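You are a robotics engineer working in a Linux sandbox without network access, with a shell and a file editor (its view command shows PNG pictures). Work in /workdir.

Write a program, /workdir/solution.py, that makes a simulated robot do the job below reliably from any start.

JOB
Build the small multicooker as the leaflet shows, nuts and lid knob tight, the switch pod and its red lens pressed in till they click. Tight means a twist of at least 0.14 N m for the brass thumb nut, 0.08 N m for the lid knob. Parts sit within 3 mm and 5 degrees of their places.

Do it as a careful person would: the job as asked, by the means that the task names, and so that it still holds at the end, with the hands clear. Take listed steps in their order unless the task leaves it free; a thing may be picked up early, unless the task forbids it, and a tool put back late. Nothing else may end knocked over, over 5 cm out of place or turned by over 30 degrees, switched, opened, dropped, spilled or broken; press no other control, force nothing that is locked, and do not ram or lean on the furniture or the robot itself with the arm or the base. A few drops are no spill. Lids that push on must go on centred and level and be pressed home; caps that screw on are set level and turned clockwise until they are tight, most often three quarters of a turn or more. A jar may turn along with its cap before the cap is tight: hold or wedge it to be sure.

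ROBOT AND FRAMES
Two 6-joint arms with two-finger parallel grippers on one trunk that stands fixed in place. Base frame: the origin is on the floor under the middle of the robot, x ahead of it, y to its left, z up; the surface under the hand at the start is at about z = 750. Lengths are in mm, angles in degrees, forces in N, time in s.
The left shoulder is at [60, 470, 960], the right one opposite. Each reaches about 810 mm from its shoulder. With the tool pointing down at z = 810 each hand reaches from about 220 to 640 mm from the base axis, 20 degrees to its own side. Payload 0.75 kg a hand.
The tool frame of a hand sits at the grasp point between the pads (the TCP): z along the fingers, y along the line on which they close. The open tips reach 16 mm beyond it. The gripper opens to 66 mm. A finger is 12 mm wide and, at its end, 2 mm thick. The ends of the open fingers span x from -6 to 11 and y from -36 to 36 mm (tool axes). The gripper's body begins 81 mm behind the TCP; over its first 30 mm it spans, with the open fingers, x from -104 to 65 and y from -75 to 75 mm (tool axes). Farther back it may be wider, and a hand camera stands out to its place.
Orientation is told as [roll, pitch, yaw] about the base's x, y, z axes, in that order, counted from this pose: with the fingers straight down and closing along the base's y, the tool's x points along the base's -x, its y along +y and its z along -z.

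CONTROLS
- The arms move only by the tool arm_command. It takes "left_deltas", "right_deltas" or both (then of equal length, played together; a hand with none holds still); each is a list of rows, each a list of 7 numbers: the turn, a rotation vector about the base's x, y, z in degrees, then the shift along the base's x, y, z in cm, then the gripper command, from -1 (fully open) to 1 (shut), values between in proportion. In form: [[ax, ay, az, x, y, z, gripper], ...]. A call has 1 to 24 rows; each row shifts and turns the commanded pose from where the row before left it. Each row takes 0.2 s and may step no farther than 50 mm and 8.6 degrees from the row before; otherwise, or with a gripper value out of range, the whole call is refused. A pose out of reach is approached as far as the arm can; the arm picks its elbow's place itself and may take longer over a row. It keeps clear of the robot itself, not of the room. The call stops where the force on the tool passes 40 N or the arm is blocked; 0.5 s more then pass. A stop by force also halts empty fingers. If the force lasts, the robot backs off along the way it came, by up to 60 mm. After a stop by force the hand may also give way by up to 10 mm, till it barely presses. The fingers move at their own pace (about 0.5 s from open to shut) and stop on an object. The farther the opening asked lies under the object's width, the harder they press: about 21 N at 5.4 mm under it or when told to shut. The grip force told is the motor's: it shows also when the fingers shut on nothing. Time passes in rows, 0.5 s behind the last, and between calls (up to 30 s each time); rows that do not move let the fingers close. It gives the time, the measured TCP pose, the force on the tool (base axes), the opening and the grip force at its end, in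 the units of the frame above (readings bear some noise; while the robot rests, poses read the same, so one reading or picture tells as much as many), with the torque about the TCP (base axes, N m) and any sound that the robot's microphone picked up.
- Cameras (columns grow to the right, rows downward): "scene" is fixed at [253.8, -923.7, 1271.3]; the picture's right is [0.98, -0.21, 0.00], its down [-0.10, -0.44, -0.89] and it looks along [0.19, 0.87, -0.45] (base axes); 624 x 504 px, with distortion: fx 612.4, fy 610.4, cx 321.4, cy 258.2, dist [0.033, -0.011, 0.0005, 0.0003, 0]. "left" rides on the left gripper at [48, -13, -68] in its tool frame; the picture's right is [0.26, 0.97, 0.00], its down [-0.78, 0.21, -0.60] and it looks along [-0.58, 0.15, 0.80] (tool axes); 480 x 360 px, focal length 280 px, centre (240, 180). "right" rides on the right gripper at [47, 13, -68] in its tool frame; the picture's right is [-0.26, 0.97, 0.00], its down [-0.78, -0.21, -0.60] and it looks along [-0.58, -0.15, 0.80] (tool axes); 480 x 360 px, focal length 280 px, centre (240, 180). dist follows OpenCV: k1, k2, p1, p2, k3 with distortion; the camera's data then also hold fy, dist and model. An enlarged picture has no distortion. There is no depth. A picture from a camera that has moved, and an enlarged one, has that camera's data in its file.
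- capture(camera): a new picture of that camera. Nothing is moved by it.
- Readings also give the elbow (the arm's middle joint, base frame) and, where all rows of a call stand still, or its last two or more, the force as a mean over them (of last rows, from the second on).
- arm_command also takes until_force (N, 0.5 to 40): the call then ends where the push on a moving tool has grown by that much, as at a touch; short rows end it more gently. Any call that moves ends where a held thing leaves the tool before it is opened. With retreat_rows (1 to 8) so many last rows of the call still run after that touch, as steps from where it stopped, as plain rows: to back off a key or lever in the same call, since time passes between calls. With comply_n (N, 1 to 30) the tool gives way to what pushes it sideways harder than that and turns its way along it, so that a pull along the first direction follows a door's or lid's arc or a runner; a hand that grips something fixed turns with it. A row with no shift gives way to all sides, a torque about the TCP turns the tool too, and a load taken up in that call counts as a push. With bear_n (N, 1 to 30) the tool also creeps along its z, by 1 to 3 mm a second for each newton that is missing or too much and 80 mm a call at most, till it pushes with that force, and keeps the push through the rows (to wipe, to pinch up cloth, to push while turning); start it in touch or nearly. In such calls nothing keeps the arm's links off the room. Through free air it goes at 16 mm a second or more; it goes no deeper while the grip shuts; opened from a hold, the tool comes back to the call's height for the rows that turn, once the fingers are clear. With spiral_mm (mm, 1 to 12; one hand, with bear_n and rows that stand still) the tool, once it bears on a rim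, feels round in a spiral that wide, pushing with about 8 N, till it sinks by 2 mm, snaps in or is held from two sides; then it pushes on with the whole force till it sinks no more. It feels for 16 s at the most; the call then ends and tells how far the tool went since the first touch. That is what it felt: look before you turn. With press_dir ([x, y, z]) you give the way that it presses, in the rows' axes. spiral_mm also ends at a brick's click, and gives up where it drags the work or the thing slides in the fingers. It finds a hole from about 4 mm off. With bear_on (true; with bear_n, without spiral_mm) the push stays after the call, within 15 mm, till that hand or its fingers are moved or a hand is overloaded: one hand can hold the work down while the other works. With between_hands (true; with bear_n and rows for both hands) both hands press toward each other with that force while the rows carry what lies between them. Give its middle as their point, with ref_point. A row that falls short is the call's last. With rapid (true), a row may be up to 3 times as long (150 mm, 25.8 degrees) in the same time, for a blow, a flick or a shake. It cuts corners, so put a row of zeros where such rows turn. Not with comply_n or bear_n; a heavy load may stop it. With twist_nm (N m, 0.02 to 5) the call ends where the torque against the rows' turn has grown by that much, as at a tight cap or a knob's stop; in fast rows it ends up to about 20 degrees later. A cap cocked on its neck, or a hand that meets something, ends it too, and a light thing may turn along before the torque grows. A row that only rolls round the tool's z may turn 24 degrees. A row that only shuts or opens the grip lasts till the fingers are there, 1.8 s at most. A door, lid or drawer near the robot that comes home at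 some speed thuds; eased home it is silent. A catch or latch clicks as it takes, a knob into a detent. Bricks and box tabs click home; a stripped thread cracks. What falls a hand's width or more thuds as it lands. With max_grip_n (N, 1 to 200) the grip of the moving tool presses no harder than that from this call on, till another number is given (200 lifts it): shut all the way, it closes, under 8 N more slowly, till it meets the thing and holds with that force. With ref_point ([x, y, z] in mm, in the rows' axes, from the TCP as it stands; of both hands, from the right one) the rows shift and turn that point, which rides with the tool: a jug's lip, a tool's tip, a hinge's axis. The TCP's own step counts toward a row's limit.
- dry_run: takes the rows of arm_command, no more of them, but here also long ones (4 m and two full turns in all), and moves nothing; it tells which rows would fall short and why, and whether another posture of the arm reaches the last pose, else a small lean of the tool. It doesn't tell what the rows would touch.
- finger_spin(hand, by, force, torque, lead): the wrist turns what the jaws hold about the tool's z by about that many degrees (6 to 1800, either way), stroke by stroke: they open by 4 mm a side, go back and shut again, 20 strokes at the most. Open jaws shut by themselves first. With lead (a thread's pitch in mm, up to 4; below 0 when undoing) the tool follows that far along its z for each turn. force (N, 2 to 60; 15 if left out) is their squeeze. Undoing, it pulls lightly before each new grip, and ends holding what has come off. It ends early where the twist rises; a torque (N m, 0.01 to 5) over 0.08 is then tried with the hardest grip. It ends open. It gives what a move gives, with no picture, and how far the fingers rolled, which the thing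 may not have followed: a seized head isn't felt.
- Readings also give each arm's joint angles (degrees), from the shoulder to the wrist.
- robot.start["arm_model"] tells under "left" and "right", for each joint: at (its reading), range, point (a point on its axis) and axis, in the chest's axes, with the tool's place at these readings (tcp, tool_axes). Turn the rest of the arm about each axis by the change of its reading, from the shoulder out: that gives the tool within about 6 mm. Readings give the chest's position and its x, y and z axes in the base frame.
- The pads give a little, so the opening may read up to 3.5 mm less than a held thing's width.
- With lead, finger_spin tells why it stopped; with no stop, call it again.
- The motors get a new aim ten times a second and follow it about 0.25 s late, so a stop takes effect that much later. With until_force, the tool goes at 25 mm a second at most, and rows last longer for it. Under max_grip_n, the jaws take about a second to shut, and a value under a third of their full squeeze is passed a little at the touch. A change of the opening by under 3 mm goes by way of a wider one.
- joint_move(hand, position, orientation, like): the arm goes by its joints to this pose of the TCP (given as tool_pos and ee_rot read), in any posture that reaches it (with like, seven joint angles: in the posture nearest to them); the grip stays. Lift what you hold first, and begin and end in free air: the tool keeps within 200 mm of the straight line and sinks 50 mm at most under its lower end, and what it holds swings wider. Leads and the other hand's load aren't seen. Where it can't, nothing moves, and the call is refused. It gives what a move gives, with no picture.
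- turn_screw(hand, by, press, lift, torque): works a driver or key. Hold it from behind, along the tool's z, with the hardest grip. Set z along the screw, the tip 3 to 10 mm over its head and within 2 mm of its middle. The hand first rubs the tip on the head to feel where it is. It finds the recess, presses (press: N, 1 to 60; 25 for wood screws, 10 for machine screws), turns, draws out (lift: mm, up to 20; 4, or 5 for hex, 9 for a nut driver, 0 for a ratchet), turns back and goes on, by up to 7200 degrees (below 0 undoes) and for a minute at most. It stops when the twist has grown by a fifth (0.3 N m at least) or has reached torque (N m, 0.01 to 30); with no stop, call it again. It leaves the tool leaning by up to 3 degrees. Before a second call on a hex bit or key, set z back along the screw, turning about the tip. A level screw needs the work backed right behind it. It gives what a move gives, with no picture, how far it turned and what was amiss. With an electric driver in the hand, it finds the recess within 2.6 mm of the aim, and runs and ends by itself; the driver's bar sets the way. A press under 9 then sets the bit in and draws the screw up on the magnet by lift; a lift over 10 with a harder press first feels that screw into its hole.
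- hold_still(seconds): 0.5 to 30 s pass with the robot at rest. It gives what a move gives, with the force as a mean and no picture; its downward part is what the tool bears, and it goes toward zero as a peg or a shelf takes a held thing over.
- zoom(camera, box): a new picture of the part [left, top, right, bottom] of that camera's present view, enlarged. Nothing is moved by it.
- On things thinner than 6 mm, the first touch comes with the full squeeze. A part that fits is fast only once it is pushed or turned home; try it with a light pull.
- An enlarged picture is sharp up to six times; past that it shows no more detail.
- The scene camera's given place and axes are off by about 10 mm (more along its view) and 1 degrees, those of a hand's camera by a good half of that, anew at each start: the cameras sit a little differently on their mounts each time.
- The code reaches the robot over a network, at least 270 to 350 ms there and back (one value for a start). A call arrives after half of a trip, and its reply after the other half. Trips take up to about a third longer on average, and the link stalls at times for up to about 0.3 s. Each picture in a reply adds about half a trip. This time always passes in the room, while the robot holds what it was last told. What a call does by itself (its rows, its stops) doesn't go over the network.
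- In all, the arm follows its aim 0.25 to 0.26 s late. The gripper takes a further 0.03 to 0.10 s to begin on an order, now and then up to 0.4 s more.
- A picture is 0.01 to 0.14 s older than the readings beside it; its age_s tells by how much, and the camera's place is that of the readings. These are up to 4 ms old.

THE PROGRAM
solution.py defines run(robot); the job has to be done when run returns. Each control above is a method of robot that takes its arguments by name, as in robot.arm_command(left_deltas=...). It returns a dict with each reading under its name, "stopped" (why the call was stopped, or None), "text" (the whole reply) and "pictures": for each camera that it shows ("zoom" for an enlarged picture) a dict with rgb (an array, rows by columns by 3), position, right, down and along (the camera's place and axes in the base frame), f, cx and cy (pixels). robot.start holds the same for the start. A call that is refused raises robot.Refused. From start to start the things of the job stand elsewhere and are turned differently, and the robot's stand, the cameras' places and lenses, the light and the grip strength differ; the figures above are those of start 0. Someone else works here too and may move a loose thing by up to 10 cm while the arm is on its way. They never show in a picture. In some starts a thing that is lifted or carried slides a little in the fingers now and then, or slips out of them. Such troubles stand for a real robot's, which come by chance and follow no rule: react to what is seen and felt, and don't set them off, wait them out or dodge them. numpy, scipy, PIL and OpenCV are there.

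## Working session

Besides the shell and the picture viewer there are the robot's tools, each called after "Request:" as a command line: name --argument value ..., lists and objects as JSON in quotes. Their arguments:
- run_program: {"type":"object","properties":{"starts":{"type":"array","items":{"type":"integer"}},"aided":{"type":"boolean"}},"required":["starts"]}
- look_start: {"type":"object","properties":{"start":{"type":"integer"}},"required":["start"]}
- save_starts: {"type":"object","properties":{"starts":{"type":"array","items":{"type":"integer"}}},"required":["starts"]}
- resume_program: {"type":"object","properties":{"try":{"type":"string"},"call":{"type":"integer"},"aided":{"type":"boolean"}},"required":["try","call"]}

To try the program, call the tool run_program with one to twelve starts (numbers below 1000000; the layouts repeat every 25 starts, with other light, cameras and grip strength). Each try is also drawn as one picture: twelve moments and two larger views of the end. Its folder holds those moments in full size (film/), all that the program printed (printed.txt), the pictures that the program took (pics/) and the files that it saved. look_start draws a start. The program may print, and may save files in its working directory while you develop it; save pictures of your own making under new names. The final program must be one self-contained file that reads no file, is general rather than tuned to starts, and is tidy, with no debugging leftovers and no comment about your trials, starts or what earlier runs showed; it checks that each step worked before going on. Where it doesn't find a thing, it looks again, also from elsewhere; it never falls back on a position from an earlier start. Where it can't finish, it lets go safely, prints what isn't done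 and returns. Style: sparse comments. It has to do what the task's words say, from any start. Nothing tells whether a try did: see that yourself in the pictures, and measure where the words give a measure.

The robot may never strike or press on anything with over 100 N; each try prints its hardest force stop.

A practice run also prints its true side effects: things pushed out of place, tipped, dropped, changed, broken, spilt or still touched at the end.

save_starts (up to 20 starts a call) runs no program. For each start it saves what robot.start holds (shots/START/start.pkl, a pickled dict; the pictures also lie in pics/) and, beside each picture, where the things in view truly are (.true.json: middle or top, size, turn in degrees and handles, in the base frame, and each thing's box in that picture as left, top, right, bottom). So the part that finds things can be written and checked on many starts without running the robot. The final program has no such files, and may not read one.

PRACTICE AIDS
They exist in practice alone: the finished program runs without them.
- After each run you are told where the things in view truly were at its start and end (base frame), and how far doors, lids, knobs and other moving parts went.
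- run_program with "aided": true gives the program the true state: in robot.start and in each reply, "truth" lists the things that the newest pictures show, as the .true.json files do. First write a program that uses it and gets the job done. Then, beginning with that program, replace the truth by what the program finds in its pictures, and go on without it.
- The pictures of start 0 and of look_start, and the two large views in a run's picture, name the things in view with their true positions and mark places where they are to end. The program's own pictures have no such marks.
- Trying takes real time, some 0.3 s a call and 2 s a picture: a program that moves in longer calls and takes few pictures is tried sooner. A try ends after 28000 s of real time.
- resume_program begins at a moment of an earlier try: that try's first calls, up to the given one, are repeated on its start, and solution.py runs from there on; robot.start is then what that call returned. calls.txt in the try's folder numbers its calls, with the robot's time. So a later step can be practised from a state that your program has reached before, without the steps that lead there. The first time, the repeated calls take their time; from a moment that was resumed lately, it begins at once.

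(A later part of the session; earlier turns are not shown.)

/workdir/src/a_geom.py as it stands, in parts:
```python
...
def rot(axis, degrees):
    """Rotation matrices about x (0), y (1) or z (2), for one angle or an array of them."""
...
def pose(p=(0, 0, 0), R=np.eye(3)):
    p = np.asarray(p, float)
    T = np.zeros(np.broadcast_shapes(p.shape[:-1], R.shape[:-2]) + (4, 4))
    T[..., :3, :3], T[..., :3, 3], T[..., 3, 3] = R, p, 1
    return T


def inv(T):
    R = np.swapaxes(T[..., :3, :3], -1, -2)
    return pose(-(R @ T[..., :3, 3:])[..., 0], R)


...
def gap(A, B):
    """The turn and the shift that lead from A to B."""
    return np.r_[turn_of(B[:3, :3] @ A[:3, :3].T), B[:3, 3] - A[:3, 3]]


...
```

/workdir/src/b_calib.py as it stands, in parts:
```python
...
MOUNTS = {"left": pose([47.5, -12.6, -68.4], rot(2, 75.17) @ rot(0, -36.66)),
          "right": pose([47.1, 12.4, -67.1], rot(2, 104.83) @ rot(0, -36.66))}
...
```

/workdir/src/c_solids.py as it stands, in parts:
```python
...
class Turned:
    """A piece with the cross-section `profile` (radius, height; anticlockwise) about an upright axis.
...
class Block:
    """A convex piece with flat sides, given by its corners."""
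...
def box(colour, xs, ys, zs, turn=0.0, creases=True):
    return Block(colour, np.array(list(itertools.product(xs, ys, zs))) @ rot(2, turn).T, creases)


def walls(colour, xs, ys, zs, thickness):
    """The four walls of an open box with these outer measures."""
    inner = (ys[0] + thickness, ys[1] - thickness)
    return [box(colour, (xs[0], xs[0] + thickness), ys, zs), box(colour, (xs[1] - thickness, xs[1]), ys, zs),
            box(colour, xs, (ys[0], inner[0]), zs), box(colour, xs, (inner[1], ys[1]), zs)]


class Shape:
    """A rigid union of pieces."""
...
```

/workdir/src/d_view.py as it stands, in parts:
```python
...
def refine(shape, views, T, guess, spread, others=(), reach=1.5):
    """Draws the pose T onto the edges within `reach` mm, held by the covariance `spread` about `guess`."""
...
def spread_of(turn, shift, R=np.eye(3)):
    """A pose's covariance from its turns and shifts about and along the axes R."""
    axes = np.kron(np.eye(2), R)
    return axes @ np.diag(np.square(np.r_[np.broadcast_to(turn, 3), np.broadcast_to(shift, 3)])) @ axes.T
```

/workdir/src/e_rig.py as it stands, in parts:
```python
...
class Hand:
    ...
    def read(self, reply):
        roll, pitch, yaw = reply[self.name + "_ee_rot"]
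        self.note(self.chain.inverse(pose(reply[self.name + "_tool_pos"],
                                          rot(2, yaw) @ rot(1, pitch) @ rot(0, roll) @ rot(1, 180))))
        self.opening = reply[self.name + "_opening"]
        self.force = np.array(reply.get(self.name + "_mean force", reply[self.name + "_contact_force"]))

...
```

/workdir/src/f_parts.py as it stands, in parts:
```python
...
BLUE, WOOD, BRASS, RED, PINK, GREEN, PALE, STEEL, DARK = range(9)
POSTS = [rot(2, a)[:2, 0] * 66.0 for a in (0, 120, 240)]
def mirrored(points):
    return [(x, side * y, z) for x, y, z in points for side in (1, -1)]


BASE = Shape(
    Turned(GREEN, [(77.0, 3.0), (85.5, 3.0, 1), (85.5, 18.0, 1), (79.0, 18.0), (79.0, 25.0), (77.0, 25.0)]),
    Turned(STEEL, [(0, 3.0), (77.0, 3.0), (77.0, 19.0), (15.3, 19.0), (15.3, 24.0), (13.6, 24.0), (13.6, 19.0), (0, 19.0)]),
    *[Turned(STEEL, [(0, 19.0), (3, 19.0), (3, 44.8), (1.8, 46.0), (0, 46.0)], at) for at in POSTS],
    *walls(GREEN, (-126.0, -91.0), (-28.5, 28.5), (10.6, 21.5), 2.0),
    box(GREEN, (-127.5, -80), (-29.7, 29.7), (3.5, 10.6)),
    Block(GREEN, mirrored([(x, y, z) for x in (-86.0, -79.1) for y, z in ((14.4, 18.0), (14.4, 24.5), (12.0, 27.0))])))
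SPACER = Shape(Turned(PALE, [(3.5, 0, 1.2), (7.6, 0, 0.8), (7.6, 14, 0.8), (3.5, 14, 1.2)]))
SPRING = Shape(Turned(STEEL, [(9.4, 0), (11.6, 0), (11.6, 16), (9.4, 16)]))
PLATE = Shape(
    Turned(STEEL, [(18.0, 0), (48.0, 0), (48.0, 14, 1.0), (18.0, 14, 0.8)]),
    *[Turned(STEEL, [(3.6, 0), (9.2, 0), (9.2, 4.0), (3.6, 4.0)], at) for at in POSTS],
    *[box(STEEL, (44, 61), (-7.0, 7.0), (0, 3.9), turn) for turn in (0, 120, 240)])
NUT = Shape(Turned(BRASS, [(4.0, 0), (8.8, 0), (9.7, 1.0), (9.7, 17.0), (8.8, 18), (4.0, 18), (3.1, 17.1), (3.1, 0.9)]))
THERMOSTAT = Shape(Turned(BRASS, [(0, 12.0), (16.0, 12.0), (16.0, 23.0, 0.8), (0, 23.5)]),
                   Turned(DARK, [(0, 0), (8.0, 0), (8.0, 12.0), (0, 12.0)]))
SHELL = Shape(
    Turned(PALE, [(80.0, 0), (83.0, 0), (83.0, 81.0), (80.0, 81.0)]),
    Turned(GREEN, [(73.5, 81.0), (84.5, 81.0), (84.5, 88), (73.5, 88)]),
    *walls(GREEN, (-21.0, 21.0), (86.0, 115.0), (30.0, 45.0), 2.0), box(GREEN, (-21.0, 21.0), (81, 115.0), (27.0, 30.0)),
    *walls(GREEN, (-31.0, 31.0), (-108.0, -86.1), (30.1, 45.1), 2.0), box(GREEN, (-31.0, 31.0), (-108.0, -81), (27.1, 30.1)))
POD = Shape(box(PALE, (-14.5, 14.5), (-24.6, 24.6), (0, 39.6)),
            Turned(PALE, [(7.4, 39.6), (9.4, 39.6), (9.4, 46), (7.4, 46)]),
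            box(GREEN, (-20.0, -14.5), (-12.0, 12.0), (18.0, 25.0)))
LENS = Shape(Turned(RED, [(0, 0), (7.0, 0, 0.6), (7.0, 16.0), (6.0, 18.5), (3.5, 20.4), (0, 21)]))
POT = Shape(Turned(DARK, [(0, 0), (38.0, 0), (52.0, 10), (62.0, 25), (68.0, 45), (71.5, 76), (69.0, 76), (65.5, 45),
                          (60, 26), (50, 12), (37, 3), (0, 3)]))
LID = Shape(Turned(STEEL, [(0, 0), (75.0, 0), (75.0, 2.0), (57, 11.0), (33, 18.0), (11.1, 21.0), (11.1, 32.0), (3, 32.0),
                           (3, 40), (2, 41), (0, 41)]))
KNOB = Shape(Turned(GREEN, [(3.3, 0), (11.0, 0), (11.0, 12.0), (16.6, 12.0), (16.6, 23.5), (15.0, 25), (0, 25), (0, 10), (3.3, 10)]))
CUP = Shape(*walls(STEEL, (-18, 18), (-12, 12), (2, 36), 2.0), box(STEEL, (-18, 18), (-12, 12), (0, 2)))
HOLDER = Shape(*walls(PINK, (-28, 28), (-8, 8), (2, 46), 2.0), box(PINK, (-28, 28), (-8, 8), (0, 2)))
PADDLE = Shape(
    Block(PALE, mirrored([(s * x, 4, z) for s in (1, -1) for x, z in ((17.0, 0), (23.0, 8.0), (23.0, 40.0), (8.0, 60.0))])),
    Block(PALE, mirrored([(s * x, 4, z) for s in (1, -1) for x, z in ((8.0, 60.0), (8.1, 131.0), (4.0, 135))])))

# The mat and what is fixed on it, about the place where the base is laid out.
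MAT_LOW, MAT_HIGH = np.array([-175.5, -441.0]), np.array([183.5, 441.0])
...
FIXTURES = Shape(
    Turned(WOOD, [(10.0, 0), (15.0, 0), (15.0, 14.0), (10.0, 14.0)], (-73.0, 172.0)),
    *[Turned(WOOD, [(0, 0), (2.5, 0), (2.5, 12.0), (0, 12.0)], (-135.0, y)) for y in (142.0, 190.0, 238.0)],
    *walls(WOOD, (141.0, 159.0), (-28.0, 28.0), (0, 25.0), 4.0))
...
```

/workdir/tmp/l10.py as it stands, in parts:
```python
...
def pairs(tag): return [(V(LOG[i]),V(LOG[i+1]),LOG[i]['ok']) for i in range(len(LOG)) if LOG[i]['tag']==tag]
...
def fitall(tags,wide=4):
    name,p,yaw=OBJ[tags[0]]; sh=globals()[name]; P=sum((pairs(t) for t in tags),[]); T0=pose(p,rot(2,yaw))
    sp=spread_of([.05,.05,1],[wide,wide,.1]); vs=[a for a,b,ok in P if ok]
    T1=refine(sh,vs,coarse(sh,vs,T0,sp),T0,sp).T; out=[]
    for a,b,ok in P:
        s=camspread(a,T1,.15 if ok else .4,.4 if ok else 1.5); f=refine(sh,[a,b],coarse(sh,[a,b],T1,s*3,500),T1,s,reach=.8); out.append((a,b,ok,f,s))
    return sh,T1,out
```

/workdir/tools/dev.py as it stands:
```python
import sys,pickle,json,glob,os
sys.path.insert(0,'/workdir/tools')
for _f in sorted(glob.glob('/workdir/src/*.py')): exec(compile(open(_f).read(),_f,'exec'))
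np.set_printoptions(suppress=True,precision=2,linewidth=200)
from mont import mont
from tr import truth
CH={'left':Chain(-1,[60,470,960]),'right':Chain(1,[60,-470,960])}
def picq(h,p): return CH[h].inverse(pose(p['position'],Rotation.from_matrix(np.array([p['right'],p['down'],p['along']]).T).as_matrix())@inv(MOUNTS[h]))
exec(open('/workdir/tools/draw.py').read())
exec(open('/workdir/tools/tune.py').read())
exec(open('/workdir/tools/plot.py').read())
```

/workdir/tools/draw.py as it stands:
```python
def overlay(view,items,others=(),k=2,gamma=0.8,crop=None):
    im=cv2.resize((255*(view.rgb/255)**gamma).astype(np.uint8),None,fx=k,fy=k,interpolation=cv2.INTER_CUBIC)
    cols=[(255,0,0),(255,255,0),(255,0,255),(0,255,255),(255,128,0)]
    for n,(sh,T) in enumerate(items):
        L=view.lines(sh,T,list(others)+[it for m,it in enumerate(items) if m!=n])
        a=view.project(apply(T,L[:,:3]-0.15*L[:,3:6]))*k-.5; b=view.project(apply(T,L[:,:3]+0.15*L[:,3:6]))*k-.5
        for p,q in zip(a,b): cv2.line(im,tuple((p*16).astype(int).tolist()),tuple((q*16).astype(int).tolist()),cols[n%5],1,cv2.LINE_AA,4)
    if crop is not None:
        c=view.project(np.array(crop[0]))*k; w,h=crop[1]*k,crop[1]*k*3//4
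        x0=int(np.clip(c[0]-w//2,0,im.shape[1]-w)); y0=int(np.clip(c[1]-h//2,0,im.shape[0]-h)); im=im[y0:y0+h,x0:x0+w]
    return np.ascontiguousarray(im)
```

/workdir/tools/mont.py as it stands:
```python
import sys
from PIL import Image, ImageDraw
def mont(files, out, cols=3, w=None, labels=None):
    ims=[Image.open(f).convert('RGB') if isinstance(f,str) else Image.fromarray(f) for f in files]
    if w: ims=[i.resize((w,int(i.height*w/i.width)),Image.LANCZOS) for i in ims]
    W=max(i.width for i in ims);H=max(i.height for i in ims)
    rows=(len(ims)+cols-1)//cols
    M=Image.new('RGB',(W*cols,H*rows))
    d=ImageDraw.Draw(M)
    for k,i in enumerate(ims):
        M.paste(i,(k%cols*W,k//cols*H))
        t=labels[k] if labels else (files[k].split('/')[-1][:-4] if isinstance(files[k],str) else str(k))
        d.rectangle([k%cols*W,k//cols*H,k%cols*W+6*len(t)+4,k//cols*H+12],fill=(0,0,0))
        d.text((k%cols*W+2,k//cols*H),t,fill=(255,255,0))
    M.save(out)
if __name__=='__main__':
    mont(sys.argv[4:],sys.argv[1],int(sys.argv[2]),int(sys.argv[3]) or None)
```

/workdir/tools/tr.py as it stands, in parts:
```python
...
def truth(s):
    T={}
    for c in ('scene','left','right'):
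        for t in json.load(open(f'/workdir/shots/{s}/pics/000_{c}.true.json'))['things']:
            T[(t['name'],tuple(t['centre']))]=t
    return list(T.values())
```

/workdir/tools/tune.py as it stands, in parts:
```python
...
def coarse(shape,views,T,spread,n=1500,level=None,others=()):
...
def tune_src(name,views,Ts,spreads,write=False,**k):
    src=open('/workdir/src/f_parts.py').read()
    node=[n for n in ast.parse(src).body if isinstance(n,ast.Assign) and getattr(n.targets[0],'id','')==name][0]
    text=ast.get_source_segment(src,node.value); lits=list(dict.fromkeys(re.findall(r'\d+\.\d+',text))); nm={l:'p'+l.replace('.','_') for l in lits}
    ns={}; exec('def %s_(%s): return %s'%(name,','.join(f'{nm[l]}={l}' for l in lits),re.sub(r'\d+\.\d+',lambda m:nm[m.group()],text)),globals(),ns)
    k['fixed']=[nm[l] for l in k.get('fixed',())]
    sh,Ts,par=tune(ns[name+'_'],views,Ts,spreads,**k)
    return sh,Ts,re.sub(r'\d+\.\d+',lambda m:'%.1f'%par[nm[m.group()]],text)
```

View /workdir/tmp/m.png

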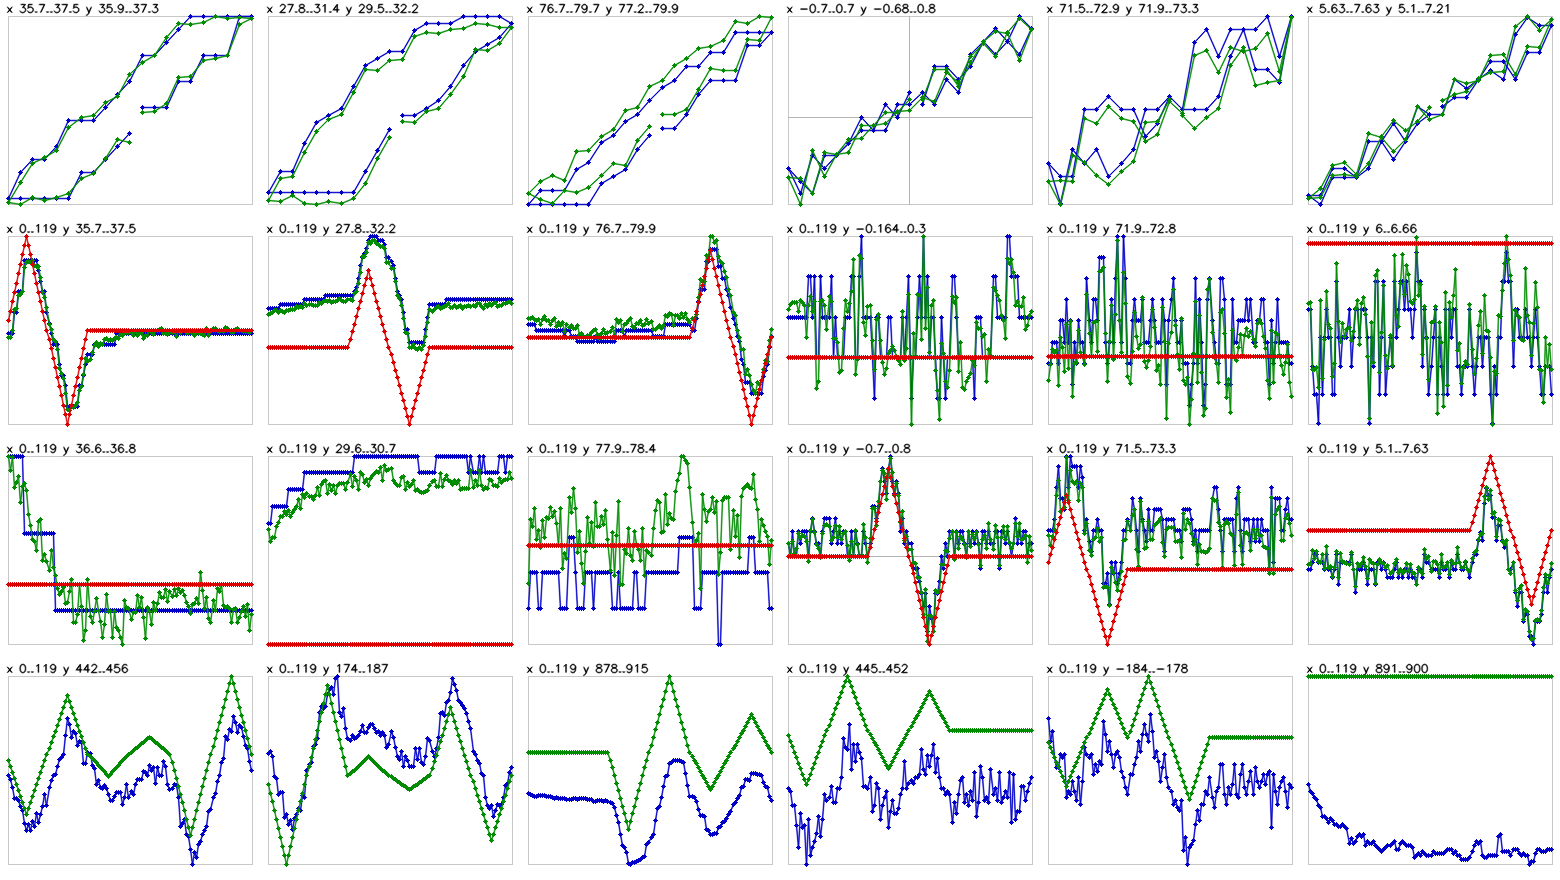

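```bash
cd /workdir
cat > tmp/a.py <<'E'
exec(open('/workdir/tools/dev.py').read())
for s in range(12):
    st=pickle.load(open(f'shots/{s}/start.pkl','rb')); o=[]
    for h in CH:
        p=st['pictures'][h]; m=st['arm_model'][h]; r,pi,y=st[h+'_ee_rot']; T=pose(st[h+'_tool_pos'],rot(2,y)@rot(1,pi)@rot(0,r)@rot(1,180))
        C=pose(p['position'],np.array([p['right'],p['down'],p['along']]).T); o+=list(gap(MOUNTS[h],inv(T)@C))+[p['f']]
    print(s,np.array(o),st['chest position'])
print(p['position'],p['right'],p.keys())
E
python tmp/a.py; cat tools/tr.py; ls runs/013_start2 runs/010_start0 | head -30; head -c 600 runs/010_start0/printed.txt
```

```text
0 [  0.03  -0.03   0.     0.76   0.06  -0.4  279.8   -0.02  -0.     0.02   0.76   1.1    0.14 279.8 ] [-0.1, 0.0, 960.1]
1 [  0.02   0.05   0.02  -0.12   0.17   0.   279.8   -0.03  -0.07   0.04   0.11   0.72  -0.26 279.8 ] [-0.2, 0.0, 960.0]
2 [  0.01  -0.05  -0.02  -0.19  -0.29  -0.16 279.8    0.02  -0.06  -0.03   0.4   -0.51  -0.26 279.8 ] [0.1, -0.0, 959.8]
3 [ -0.04   0.02  -0.16   0.43   0.23  -0.08 279.8   -0.07   0.03  -0.19   0.83   0.87  -0.44 279.8 ] [0.1, 0.1, 959.9]
4 [ -0.1    0.12  -0.01   0.06   0.46   0.   279.8   -0.05   0.2   -0.08  -0.34   0.18  -0.19 279.8 ] [0.0, 0.0, 959.9]
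5 [  0.02   0.02  -0.06  -0.17   0.15  -0.   279.8    0.01  -0.    -0.08  -0.36   0.45   0.11 279.8 ] [-0.1, -0.0, 960.0]
6 [  0.01  -0.02   0.06   0.05   0.21  -0.2  279.8   -0.07  -0.01   0.08  -0.14   0.01  -0.48 279.8 ] [0.1, -0.1, 960.0]
7 [  0.13   0.08  -0.09   0.07   0.47  -0.07 279.8    0.15   0.07  -0.13  -0.     0.75  -0.18 279.8 ] [0.1, 0.1, 960.1]
8 [ -0.06  -0.05  -0.08  -0.02  -0.13  -0.1  279.8   -0.13  -0.06   0.03  -0.09  -0.27   0.15 279.8 ] [0.2, 0.1, 959.9]
9 [  0.03   0.04  -0.1   -0.04  -0.23  -0.18 279.8    0.03   0.    -0.07   0.9   -0.34  -0.07 279.8 ] [-0.1, -0.0, 959.9]
10 [  0.03  -0.04   0.07  -0.39   0.01  -0.16 279.8    0.02  -0.09   0.01  -0.92  -0.48   1.04 279.8 ] [0.0, 0.1, 960.1]
11 [  0.01   0.04  -0.01   0.31  -0.42  -0.45 279.8    0.02  -0.    -0.02   1.26   0.23  -0.24 279.8 ] [-0.2, 0.0, 959.8]
[ 231.7 -341.  1102.5] [ 0.26  0.97 -0.01] dict_keys(['position', 'right', 'down', 'along', 'f', 'cx', 'cy', 'age_s', 'rgb'])
import json
def truth(s):
    T={}
    for c in ('scene','left','right'):
        for t in json.load(open(f'/workdir/shots/{s}/pics/000_{c}.true.json'))['things']:
            T[(t['name'],tuple(t['centre']))]=t
    return list(T.values())
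runs/010_start0:
calls.txt
film
film.png
log.pkl
pics
printed.txt
solution.py

runs/013_start2:
calls.txt
film
film.png
log.pkl
pics
printed.txt
solution.py
{'left': 6, 'right': 7}
left [ 330.  430. 1000.] err [-1.  -0.5  0.7  2.5 -2.2 11.6] 
```

```bash
cd /workdir && python - <<'E'
s=open('src/f_parts.py').read()
a=s.index('BASE = Shape('); b=s.index('# The mat and what')
new='''BASE = Shape(
    Turned(GREEN, [(77.0, 3.0), (86.0, 3.0, 1), (86.0, 19.0, 1), (78.8, 19.0), (78.8, 25.0), (77.0, 25.0)]),
    Turned(STEEL, [(0, 3.0), (77.0, 3.0), (77.0, 19.1), (15.5, 19.1), (15.5, 24.1), (13.3, 24.1), (13.3, 19.1), (0, 19.1)]),
    *[Turned(STEEL, [(0, 19.1), (3, 19.1), (3, 44.9), (1.8, 46.1), (0, 46.1)], at) for at in POSTS],
    *walls(GREEN, (-125.6, -90.4), (-28.6, 28.6), (10.2, 20.2), 1.9),
    box(GREEN, (-128.2, -80), (-31.2, 31.2), (3.8, 10.2)),
    Block(GREEN, mirrored([(x, y, z) for x in (-86.5, -78.9) for y, z in ((14.8, 18.0), (14.8, 22.0), (12.0, 26.1))])))
SPACER = Shape(Turned(PALE, [(4.2, 0), (7.8, 0, 0.4), (7.8, 14.2, 0.4), (4.2, 14.2), (3.3, 13.3), (3.3, 0.9)]))
SPRING = Shape(Turned(STEEL, [(9.5, 0), (11.8, 0), (11.8, 16.2), (9.5, 16.2)]))
PLATE = Shape(
    Turned(STEEL, [(19.3, 0), (50.0, 0, 2), (50.0, 14.0, 1), (19.3, 14.0, 0.8)]),
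    *[Turned(STEEL, [(3.8, 0), (9.2, 0), (9.2, 5.0), (3.8, 5.0)], at) for at in POSTS],
    *[box(STEEL, (46, 61), (-7.7, 7.7), (0, 4.9), turn) for turn in (0, 120, 240)])
NUT = Shape(Turned(BRASS, [(4.0, 0), (8.9, 0), (9.8, 1.0), (9.8, 17.0), (8.9, 18), (4.0, 18), (3.2, 17.2), (3.2, 0.8)]))
THERMOSTAT = Shape(Turned(BRASS, [(0, 12.0), (16.0, 12.0), (16.0, 23.0, 1), (0, 23.0)]),
                   Turned(DARK, [(0, 0), (7.8, 0), (7.8, 12.0), (0, 12.0)]))
SHELL = Shape(
    Turned(PALE, [(80.2, 0), (83.3, 0), (83.3, 80.3), (80.2, 80.3)]),
    Turned(GREEN, [(73.7, 80.3), (84.1, 80.3), (84.1, 88), (73.7, 88)]),
    *walls(GREEN, (-21.6, 21.6), (86.4, 115.8), (31.5, 46.5), 2), box(GREEN, (-21.6, 21.6), (81, 115.8), (28.5, 31.5)),
    *walls(GREEN, (-31.3, 31.3), (-109.4, -88.3), (31.5, 46.5), 2), box(GREEN, (-31.3, 31.3), (-109.4, -81), (28.5, 31.5)))
POD = Shape(box(PALE, (-14.0, 14.0), (-25.0, 25.0), (0, 39.5)),
            Turned(PALE, [(8.2, 39.5), (10.0, 39.5), (10.0, 45.5), (8.2, 45.5)]),
            box(GREEN, (-20.9, -14.0), (-11.7, 11.7), (18.0, 23.0)))
LENS = Shape(Turned(RED, [(0, 0), (7.0, 0, 0.6), (7.0, 16.0), (6.0, 18.5), (3.5, 20.4), (0, 21)]))
POT = Shape(Turned(DARK, [(0, 0), (38.0, 0), (52.0, 10), (62.0, 25), (68.0, 45), (71.7, 76), (68.7, 76), (65.2, 45),
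                          (59.5, 26), (50, 12), (37, 3), (0, 3)]))
LID = Shape(Turned(STEEL, [(0, 0), (66.0, 0), (66.0, 6.0), (75.5, 6.1), (75.5, 7.5), (56, 13.5), (33, 18.0), (11.1, 19.7),
                           (11.1, 31.7), (3, 31.7), (3, 40), (2, 41), (0, 41)]))
KNOB = Shape(Turned(GREEN, [(3.3, 0), (11.0, 0), (11.0, 13.0), (16.8, 13.0), (16.8, 22.9), (15.0, 25), (0, 25), (0, 10), (3.3, 10)]))
CUP = Shape(*walls(STEEL, (-18, 18), (-12, 12), (2, 36), 2.0), box(STEEL, (-18, 18), (-12, 12), (0, 2)))
HOLDER = Shape(*walls(PINK, (-28, 28), (-8, 8), (2, 46), 2.0), box(PINK, (-28, 28), (-8, 8), (0, 2)))
PADDLE = Shape(
    Block(PALE, mirrored([(s * x, 4, z) for s in (1, -1) for x, z in ((17.0, 0), (23.0, 8.0), (23.1, 47.0), (8.5, 66.0))])),
    Block(PALE, mirrored([(s * x, 4, z) for s in (1, -1) for x, z in ((8.5, 66.0), (8.6, 131.0), (4.0, 135))])))

'''
open('src/f_parts.py','w').write(s[:a]+new+s[b:])
E
cat > tmp/t2.py <<'E'
exec(open('/workdir/tmp/l10.py').read())
ims=[]
for tags in (['paddle'],['lid','boss'],['knob'],['thermo']):
    sh,T1,out=fitall(tags); print(tags,T1[:3,3],[round(o[3].share,2) for o in out])
    for a,b,ok,f,s in out[:4]: ims.append(overlay(b if tags[0]!='lid' else a,[(sh,f.T)],k=1))
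    ims+= [ims[-1]*0]*(-len(ims)%4)
cv2.imwrite('tmp/m.png',np.vstack([np.hstack([cv2.resize(i,(400,300),interpolation=cv2.INTER_AREA) for i in ims[k:k+4]]) for k in range(0,len(ims),4)])[...,::-1])
E
python tmp/t2.py
```

```text
['paddle'] [595.4   29.65 761.78] [np.float64(0.39), np.float64(0.43), np.float64(0.42), np.float64(0.37)]
['lid', 'boss'] [ 340.15 -390.05  763.01] [np.float64(0.72), np.float64(0.84), np.float64(0.84), np.float64(0.74), np.float64(0.7), np.float64(0.69), np.float64(0.73)]
['knob'] [ 293.35 -156.69  761.91] [np.float64(0.58), np.float64(0.63), np.float64(0.55), np.float64(0.64)]
['thermo'] [390.38 153.13 762.38] [np.float64(0.76), np.float64(0.74), np.float64(0.75), np.float64(0.74)]
```

View /workdir/tmp/m.png

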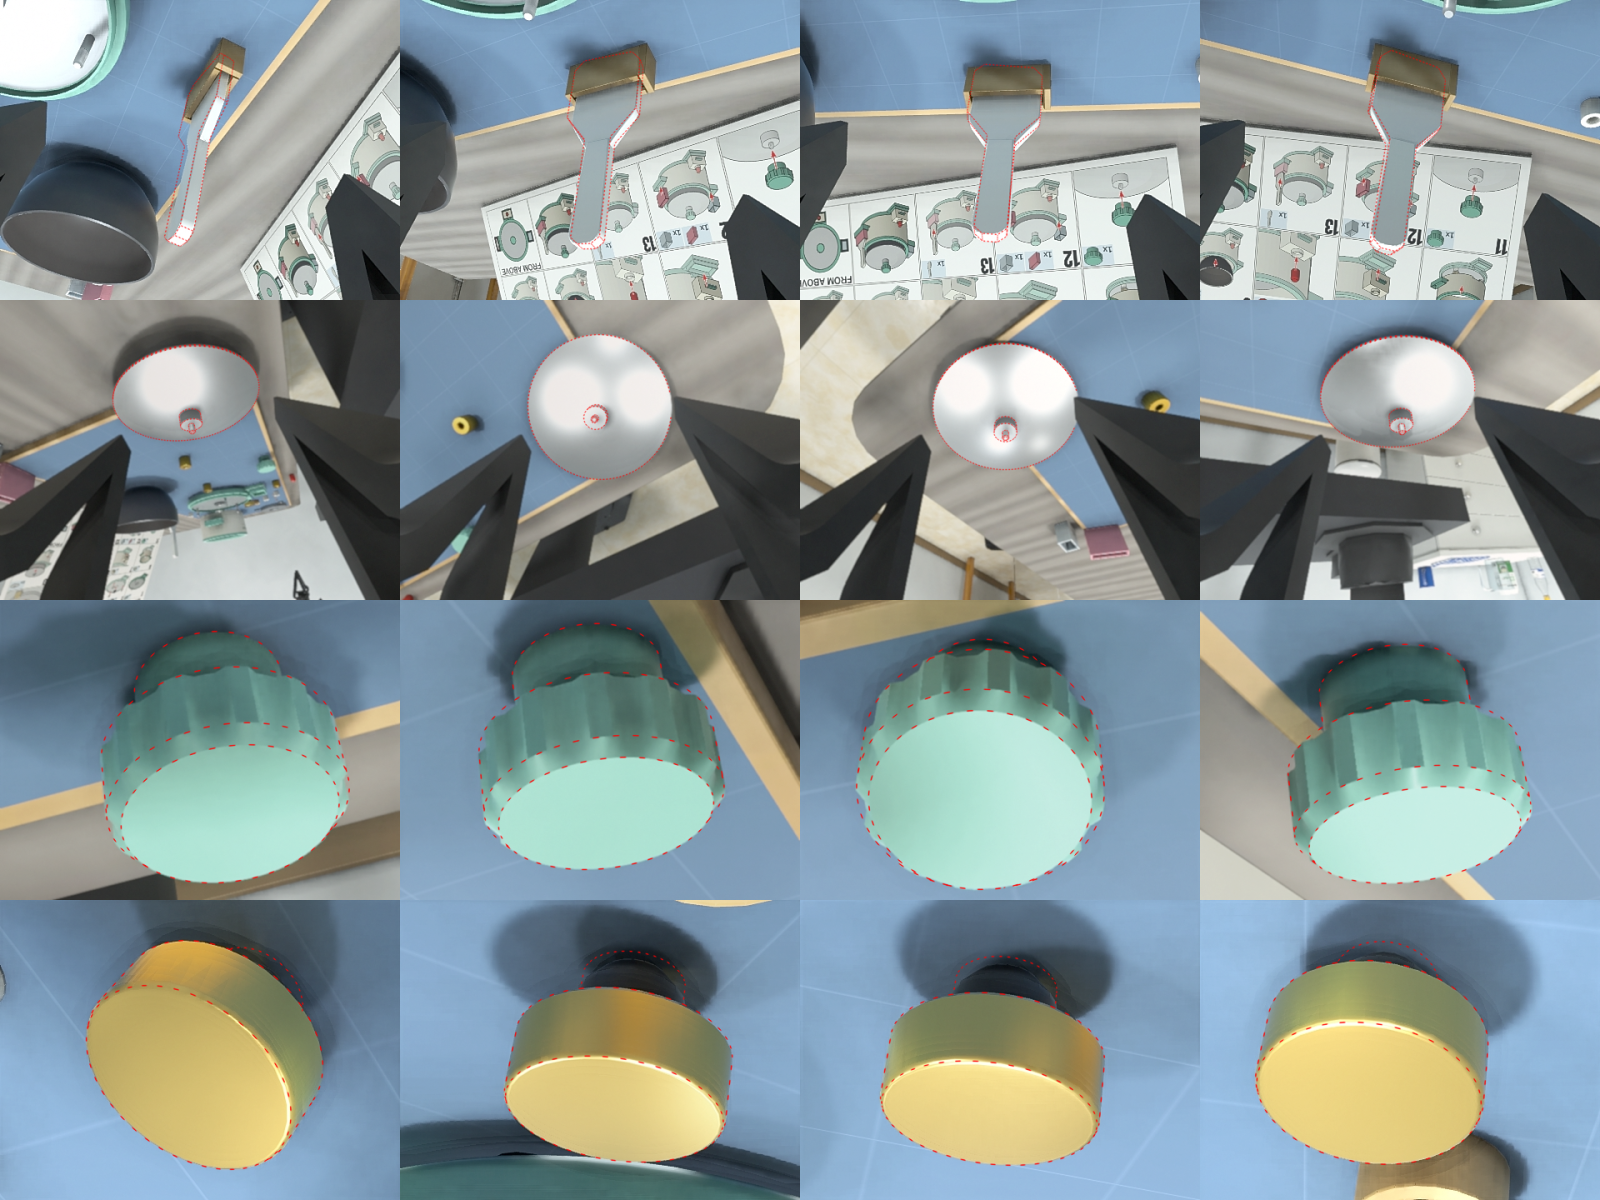

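```bash
cd /workdir && python - <<'E'
s=open('src/f_parts.py').read()
s=s.replace("Turned(DARK, [(0, 0), (7.8, 0), (7.8, 12.0), (0, 12.0)]))","Turned(DARK, [(0, 0), (6.3, 0), (7.8, 1.5), (7.8, 12.0), (0, 12.0)]))")
a=s.index('PADDLE = Shape('); b=s.index('# The mat and what')
s=s[:a]+'''PADDLE = Shape(
    Block(PALE, mirrored([(s * x, 4.0, z) for s in (1, -1) for x, z in ((17, 0), (23, 8), (23, 48.0), (8.5, 66.0))])),
    Block(PALE, mirrored([(s * x, 4.0, z) for s in (1, -1) for x, z in ((8.5, 66.0), (8.6, 128.0), (6.0, 133.0), (2, 135))])))

'''+s[b:]
open('src/f_parts.py','w').write(s)
E
cat > tmp/t2.py <<'E'
exec(open('/workdir/tmp/l10.py').read())
P=pairs('paddle'); T0=pose((595.5,29.5,762),rot(2,90)); vs=[b for a,b,ok in P]; O=[(FIXTURES,pose((446,29.5,762)))]
for v in vs: v.screens+=O
sp=spread_of([1,1,1],[2,2,.5]); Ts=[refine(PADDLE,[v],coarse(PADDLE,[v],T0,sp),T0,sp).T for v in vs]
sh,Ts,txt=tune_src('PADDLE',vs,Ts,[sp]*4,sig=2,wide=1.2); print(txt); print([gap(T0,T) for T in Ts])
ims=[overlay(v,[(sh,T)],k=2)[:,240:720] for v,T in zip(vs,Ts)]
cv2.imwrite('tmp/m.png',np.hstack(ims[:3])[...,::-1])
E
python tmp/t2.py
```

```text
PADDLE_ p4_0=3.08, p48_0=44.90?, p8_5=7.96, p66_0=68.28, p8_6=10.08, p128_0=125.63?, p6_0=8.27, p133_0=130.73?
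Shape(
    Block(PALE, mirrored([(s * x, 3.1, z) for s in (1, -1) for x, z in ((17, 0), (23, 8), (23, 44.9), (8.0, 68.3))])),
    Block(PALE, mirrored([(s * x, 3.1, z) for s in (1, -1) for x, z in ((8.0, 68.3), (10.1, 125.6), (8.3, 130.7), (2, 135))])))
[array([ 1.24, -1.18, -1.66,  2.41,  1.59,  0.57]), array([ 0.25, -2.3 , -0.81,  6.45, -1.2 , -0.48]), array([ 0.5 , -1.16,  0.74,  4.64,  0.55,  0.55]), array([ 0.38,  0.48,  2.16,  5.4 ,  1.42, -0.49])]
```

View /workdir/tmp/m.png

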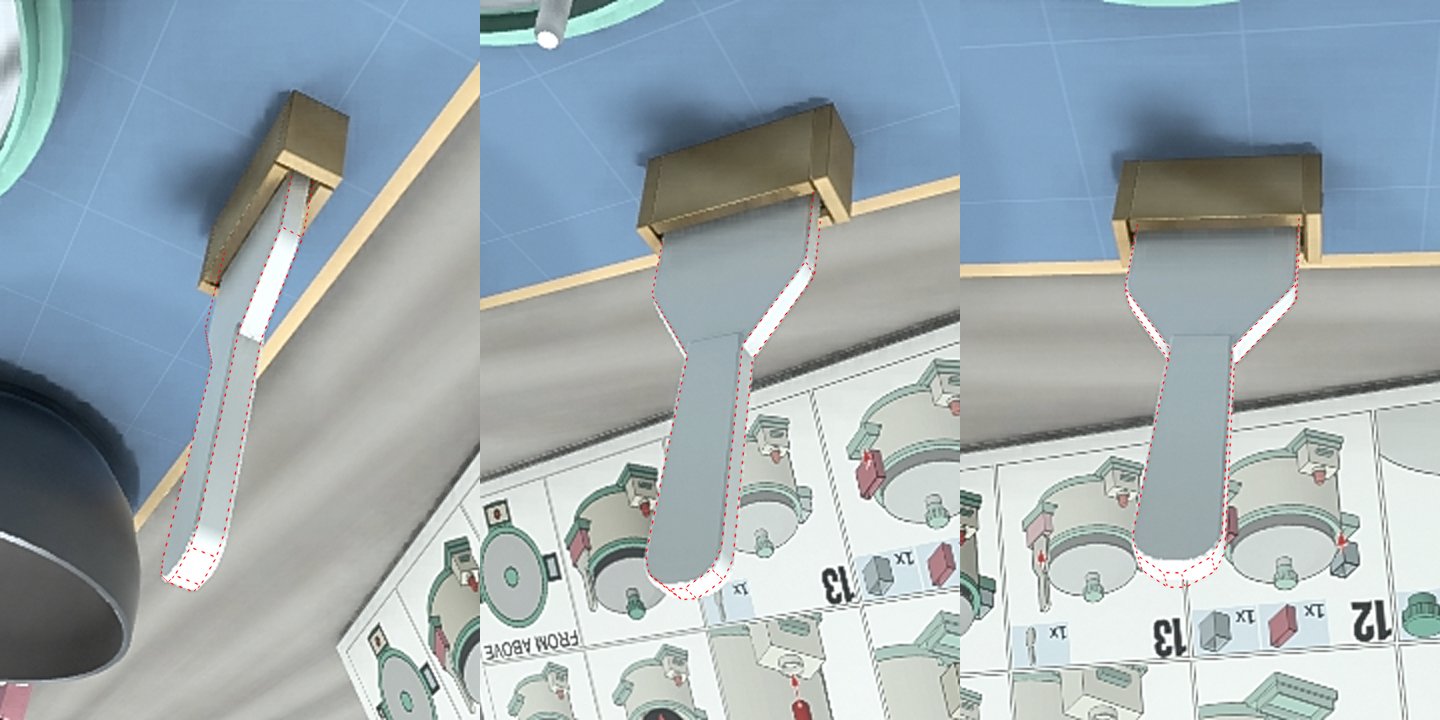

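```bash
cd /workdir && python - <<'E'
s=open('src/f_parts.py').read()
a=s.index('PADDLE = Shape('); b=s.index('# The mat and what')
s=s[:a]+'''PADDLE = Shape(
    Block(PALE, mirrored([(s * x, 3.1, z) for s in (1, -1) for x, z in ((17, 0), (23, 8), (23, 45), (8, 68))])),
    Block(PALE, mirrored([(s * x, 4, z) for s in (1, -1) for x, z in ((8, 68), (10, 125), (8.3, 130.7), (3, 134.7))])))

'''+s[b:]
open('src/f_parts.py','w').write(s)
E
cat > tmp/a.py <<'E'
exec(open('/workdir/tools/dev.py').read())
d=pickle.load(open('tmp/sv0.pkl','rb')); print(type(d),len(d), type(d[0]), d[0][0].keys(), len(d[0]))
for s in (0,3,9):
    print(s)
    for t in truth(s): print('  ',{k:v for k,v in t.items() if k!='box'})
E
python tmp/a.py | cut -c1-170
```

```text
<class 'tuple'> 3 <class 'list'> dict_keys(['kind', 'h', 'pic', 'rd', 'q', 'T']) 14
0
   {'name': 'ceramic spacer', 'centre': [336.0, 174.0, 769.0], 'size': [15.0, 15.0, 14.0], 'yaw': -58.0, 'tilt': 0, 'foot_top_z': [762.0, 776.0]}
   {'name': 'ceramic spacer', 'centre': [300.0, 142.0, 769.0], 'size': [15.0, 15.0, 14.0], 'yaw': -96.0, 'tilt': 0, 'foot_top_z': [762.0, 776.0]}
   {'name': 'ceramic spacer', 'centre': [590.0, 161.0, 769.0], 'size': [15.0, 15.0, 14.0], 'yaw': 115.0, 'tilt': 0, 'foot_top_z': [762.0, 776.0]}
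   {'name': 'coil spring', 'centre': [495.0, 175.0, 770.0], 'size': [24.0, 23.0, 16.0], 'yaw': 6.0, 'tilt': 0, 'foot_top_z': [762.0, 778.0]}
   {'name': 'heating plate', 'centre': [348.0, 380.0, 769.0], 'size': [133.0, 123.0, 14.0], 'yaw': -90.0, 'tilt': 0, 'foot_top_z': [762.0, 776.0]}
   {'name': 'round thermostat', 'centre': [387.0, 153.0, 774.0], 'size': [32.0, 32.0, 24.0], 'yaw': 61.0, 'tilt': 0, 'foot_top_z': [762.0, 785.0]}
   {'name': 'cooker shell', 'centre': [535.0, 332.0, 806.0], 'size': [233.0, 169.0, 88.0], 'yaw': -90.0, 'tilt': 0, 'foot_top_z': [762.0, 850.0]}
   {'name': 'small black pot', 'centre': [557.0, -160.0, 800.0], 'size': [143.0, 143.0, 76.0], 'yaw': -166.0, 'tilt': 0, 'foot_top_z': [762.0, 838.0]}
   {'name': 'steel lid', 'centre': [337.0, -390.0, 782.0], 'size': [150.0, 150.0, 41.0], 'yaw': -115.0, 'tilt': 0, 'foot_top_z': [762.0, 803.0]}
   {'name': 'drip cup', 'centre': [594.0, -439.0, 768.0], 'size': [24.0, 36.0, 36.0], 'yaw': -92.0, 'tilt': 0, 'foot_top_z': [750.0, 786.0]}
   {'name': 'paddle holder', 'centre': [613.0, -385.0, 785.0], 'size': [16.0, 56.0, 46.0], 'yaw': -19.0, 'tilt': 0, 'foot_top_z': [762.0, 808.0]}
   {'name': 'rice paddle', 'centre': [593.0, 29.0, 829.0], 'size': [46.0, 8.0, 135.0], 'yaw': -90.0, 'tilt': 1, 'foot_top_z': [762.0, 897.0]}
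   {'name': 'brass thumb nut', 'centre': [430.0, -95.0, 771.0], 'size': [20.0, 19.0, 18.0], 'yaw': 12.0, 'tilt': 0, 'foot_top_z': [762.0, 780.0]}
   {'name': 'brass thumb nut', 'centre': [288.0, 22.0, 771.0], 'size': [20.0, 19.0, 18.0], 'yaw': -64.0, 'tilt': 0, 'foot_top_z': [762.0, 780.0]}
   {'name': 'brass thumb nut', 'centre': [406.0, -258.0, 771.0], 'size': [20.0, 19.0, 18.0], 'yaw': 176.0, 'tilt': 0, 'foot_top_z': [762.0, 780.0]}
   {'name': 'switch pod', 'centre': [596.0, -304.0, 785.0], 'size': [50.0, 35.0, 46.0], 'yaw': -12.0, 'tilt': 0, 'foot_top_z': [762.0, 808.0]}
3
   {'name': 'ceramic spacer', 'centre': [586.0, 153.0, 769.0], 'size': [15.0, 15.0, 14.0], 'yaw': 160.0, 'tilt': 0, 'foot_top_z': [762.0, 776.0]}
   {'name': 'ceramic spacer', 'centre': [261.0, 159.0, 757.0], 'size': [15.0, 15.0, 14.0], 'yaw': 101.0, 'tilt': 0, 'foot_top_z': [750.0, 764.0]}
   {'name': 'ceramic spacer', 'centre': [350.0, 273.0, 769.0], 'size': [15.0, 15.0, 14.0], 'yaw': 32.0, 'tilt': 0, 'foot_top_z': [762.0, 776.0]}
   {'name': 'coil spring', 'centre': [243.0, 268.0, 758.0], 'size': [24.0, 23.0, 16.0], 'yaw': -110.0, 'tilt': 0, 'foot_top_z': [750.0, 766.0]}
   {'name': 'heating plate', 'centre': [323.0, 394.0, 769.0], 'size': [133.0, 123.0, 14.0], 'yaw': -69.0, 'tilt': 0, 'foot_top_z': [762.0, 776.0]}
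   {'name': 'round thermostat', 'centre': [650.0, 148.0, 762.0], 'size': [32.0, 32.0, 24.0], 'yaw': 7.0, 'tilt': 0, 'foot_top_z': [750.0, 773.0]}
   {'name': 'cooker shell', 'centre': [526.0, 322.0, 806.0], 'size': [233.0, 169.0, 88.0], 'yaw': -99.0, 'tilt': 0, 'foot_top_z': [762.0, 850.0]}
   {'name': 'small black pot', 'centre': [588.0, -204.0, 800.0], 'size': [143.0, 143.0, 76.0], 'yaw': -80.0, 'tilt': 0, 'foot_top_z': [762.0, 838.0]}
   {'name': 'steel lid', 'centre': [355.0, -325.0, 782.0], 'size': [150.0, 150.0, 41.0], 'yaw': -90.0, 'tilt': 0, 'foot_top_z': [762.0, 803.0]}
   {'name': 'drip cup', 'centre': [432.0, -180.0, 780.0], 'size': [24.0, 36.0, 36.0], 'yaw': -164.0, 'tilt': 0, 'foot_top_z': [762.0, 798.0]}
   {'name': 'paddle holder', 'centre': [567.0, -48.0, 785.0], 'size': [16.0, 56.0, 46.0], 'yaw': 175.0, 'tilt': 0, 'foot_top_z': [762.0, 808.0]}
   {'name': 'rice paddle', 'centre': [593.0, 29.0, 829.0], 'size': [46.0, 8.0, 135.0], 'yaw': -90.0, 'tilt': 1, 'foot_top_z': [762.0, 897.0]}
   {'name': 'brass thumb nut', 'centre': [257.0, 8.0, 759.0], 'size': [20.0, 19.0, 18.0], 'yaw': 165.0, 'tilt': 0, 'foot_top_z': [750.0, 768.0]}
   {'name': 'brass thumb nut', 'centre': [245.0, -167.0, 760.0], 'size': [20.0, 19.0, 18.0], 'yaw': 82.0, 'tilt': 90, 'foot_top_z': [747.0, 772.0]}
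   {'name': 'brass thumb nut', 'centre': [346.0, -199.0, 771.0], 'size': [20.0, 19.0, 18.0], 'yaw': 57.0, 'tilt': 0, 'foot_top_z': [762.0, 780.0]}
   {'name': 'switch pod', 'centre': [610.0, -425.0, 781.0], 'size': [50.0, 35.0, 46.0], 'yaw': 90.0, 'tilt': 22, 'foot_top_z': [750.0, 811.0]}
9
   {'name': 'ceramic spacer', 'centre': [513.0, 270.0, 769.0], 'size': [15.0, 15.0, 14.0], 'yaw': -113.0, 'tilt': 0, 'foot_top_z': [762.0, 776.0]}
   {'name': 'ceramic spacer', 'centre': [352.0, -9.0, 757.0], 'size': [15.0, 15.0, 14.0], 'yaw': 27.0, 'tilt': 0, 'foot_top_z': [750.0, 764.0]}
   {'name': 'ceramic spacer', 'centre': [360.0, -130.0, 757.0], 'size': [15.0, 15.0, 14.0], 'yaw': 176.0, 'tilt': 0, 'foot_top_z': [750.0, 764.0]}
   {'name': 'coil spring', 'centre': [341.0, 296.0, 758.0], 'size': [24.0, 23.0, 16.0], 'yaw': -162.0, 'tilt': 0, 'foot_top_z': [750.0, 766.0]}
   {'name': 'heating plate', 'centre': [423.0, 437.0, 769.0], 'size': [133.0, 123.0, 14.0], 'yaw': 174.0, 'tilt': 0, 'foot_top_z': [762.0, 776.0]}
   {'name': 'round thermostat', 'centre': [665.0, -34.0, 774.0], 'size': [32.0, 32.0, 24.0], 'yaw': 18.0, 'tilt': 0, 'foot_top_z': [762.0, 785.0]}
   {'name': 'cooker shell', 'centre': [702.0, 391.0, 806.0], 'size': [233.0, 169.0, 88.0], 'yaw': -165.0, 'tilt': 0, 'foot_top_z': [762.0, 850.0]}
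   {'name': 'small black pot', 'centre': [657.0, -176.0, 800.0], 'size': [143.0, 143.0, 76.0], 'yaw': -169.0, 'tilt': 0, 'foot_top_z': [762.0, 838.0]}
   {'name': 'steel lid', 'centre': [459.0, -361.0, 782.0], 'size': [150.0, 150.0, 41.0], 'yaw': -87.0, 'tilt': 0, 'foot_top_z': [762.0, 803.0]}
   {'name': 'drip cup', 'centre': [645.0, -362.0, 780.0], 'size': [24.0, 36.0, 36.0], 'yaw': 92.0, 'tilt': 0, 'foot_top_z': [762.0, 798.0]}
   {'name': 'paddle holder', 'centre': [695.0, -408.0, 785.0], 'size': [16.0, 56.0, 46.0], 'yaw': 12.0, 'tilt': 0, 'foot_top_z': [762.0, 808.0]}
   {'name': 'rice paddle', 'centre': [693.0, 29.0, 829.0], 'size': [46.0, 8.0, 135.0], 'yaw': -90.0, 'tilt': 1, 'foot_top_z': [762.0, 897.0]}
   {'name': 'brass thumb nut', 'centre': [398.0, -231.0, 771.0], 'size': [20.0, 19.0, 18.0], 'yaw': 43.0, 'tilt': 0, 'foot_top_z': [762.0, 780.0]}
   {'name': 'brass thumb nut', 'centre': [347.0, -176.0, 759.0], 'size': [20.0, 19.0, 18.0], 'yaw': 176.0, 'tilt': 0, 'foot_top_z': [750.0, 768.0]}
   {'name': 'brass thumb nut', 'centre': [354.0, -232.0, 759.0], 'size': [20.0, 19.0, 18.0], 'yaw': -62.0, 'tilt': 0, 'foot_top_z': [750.0, 768.0]}
   {'name': 'switch pod', 'centre': [607.0, -448.0, 773.0], 'size': [50.0, 35.0, 46.0], 'yaw': -75.0, 'tilt': 0, 'foot_top_z': [750.0, 796.0]}
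```

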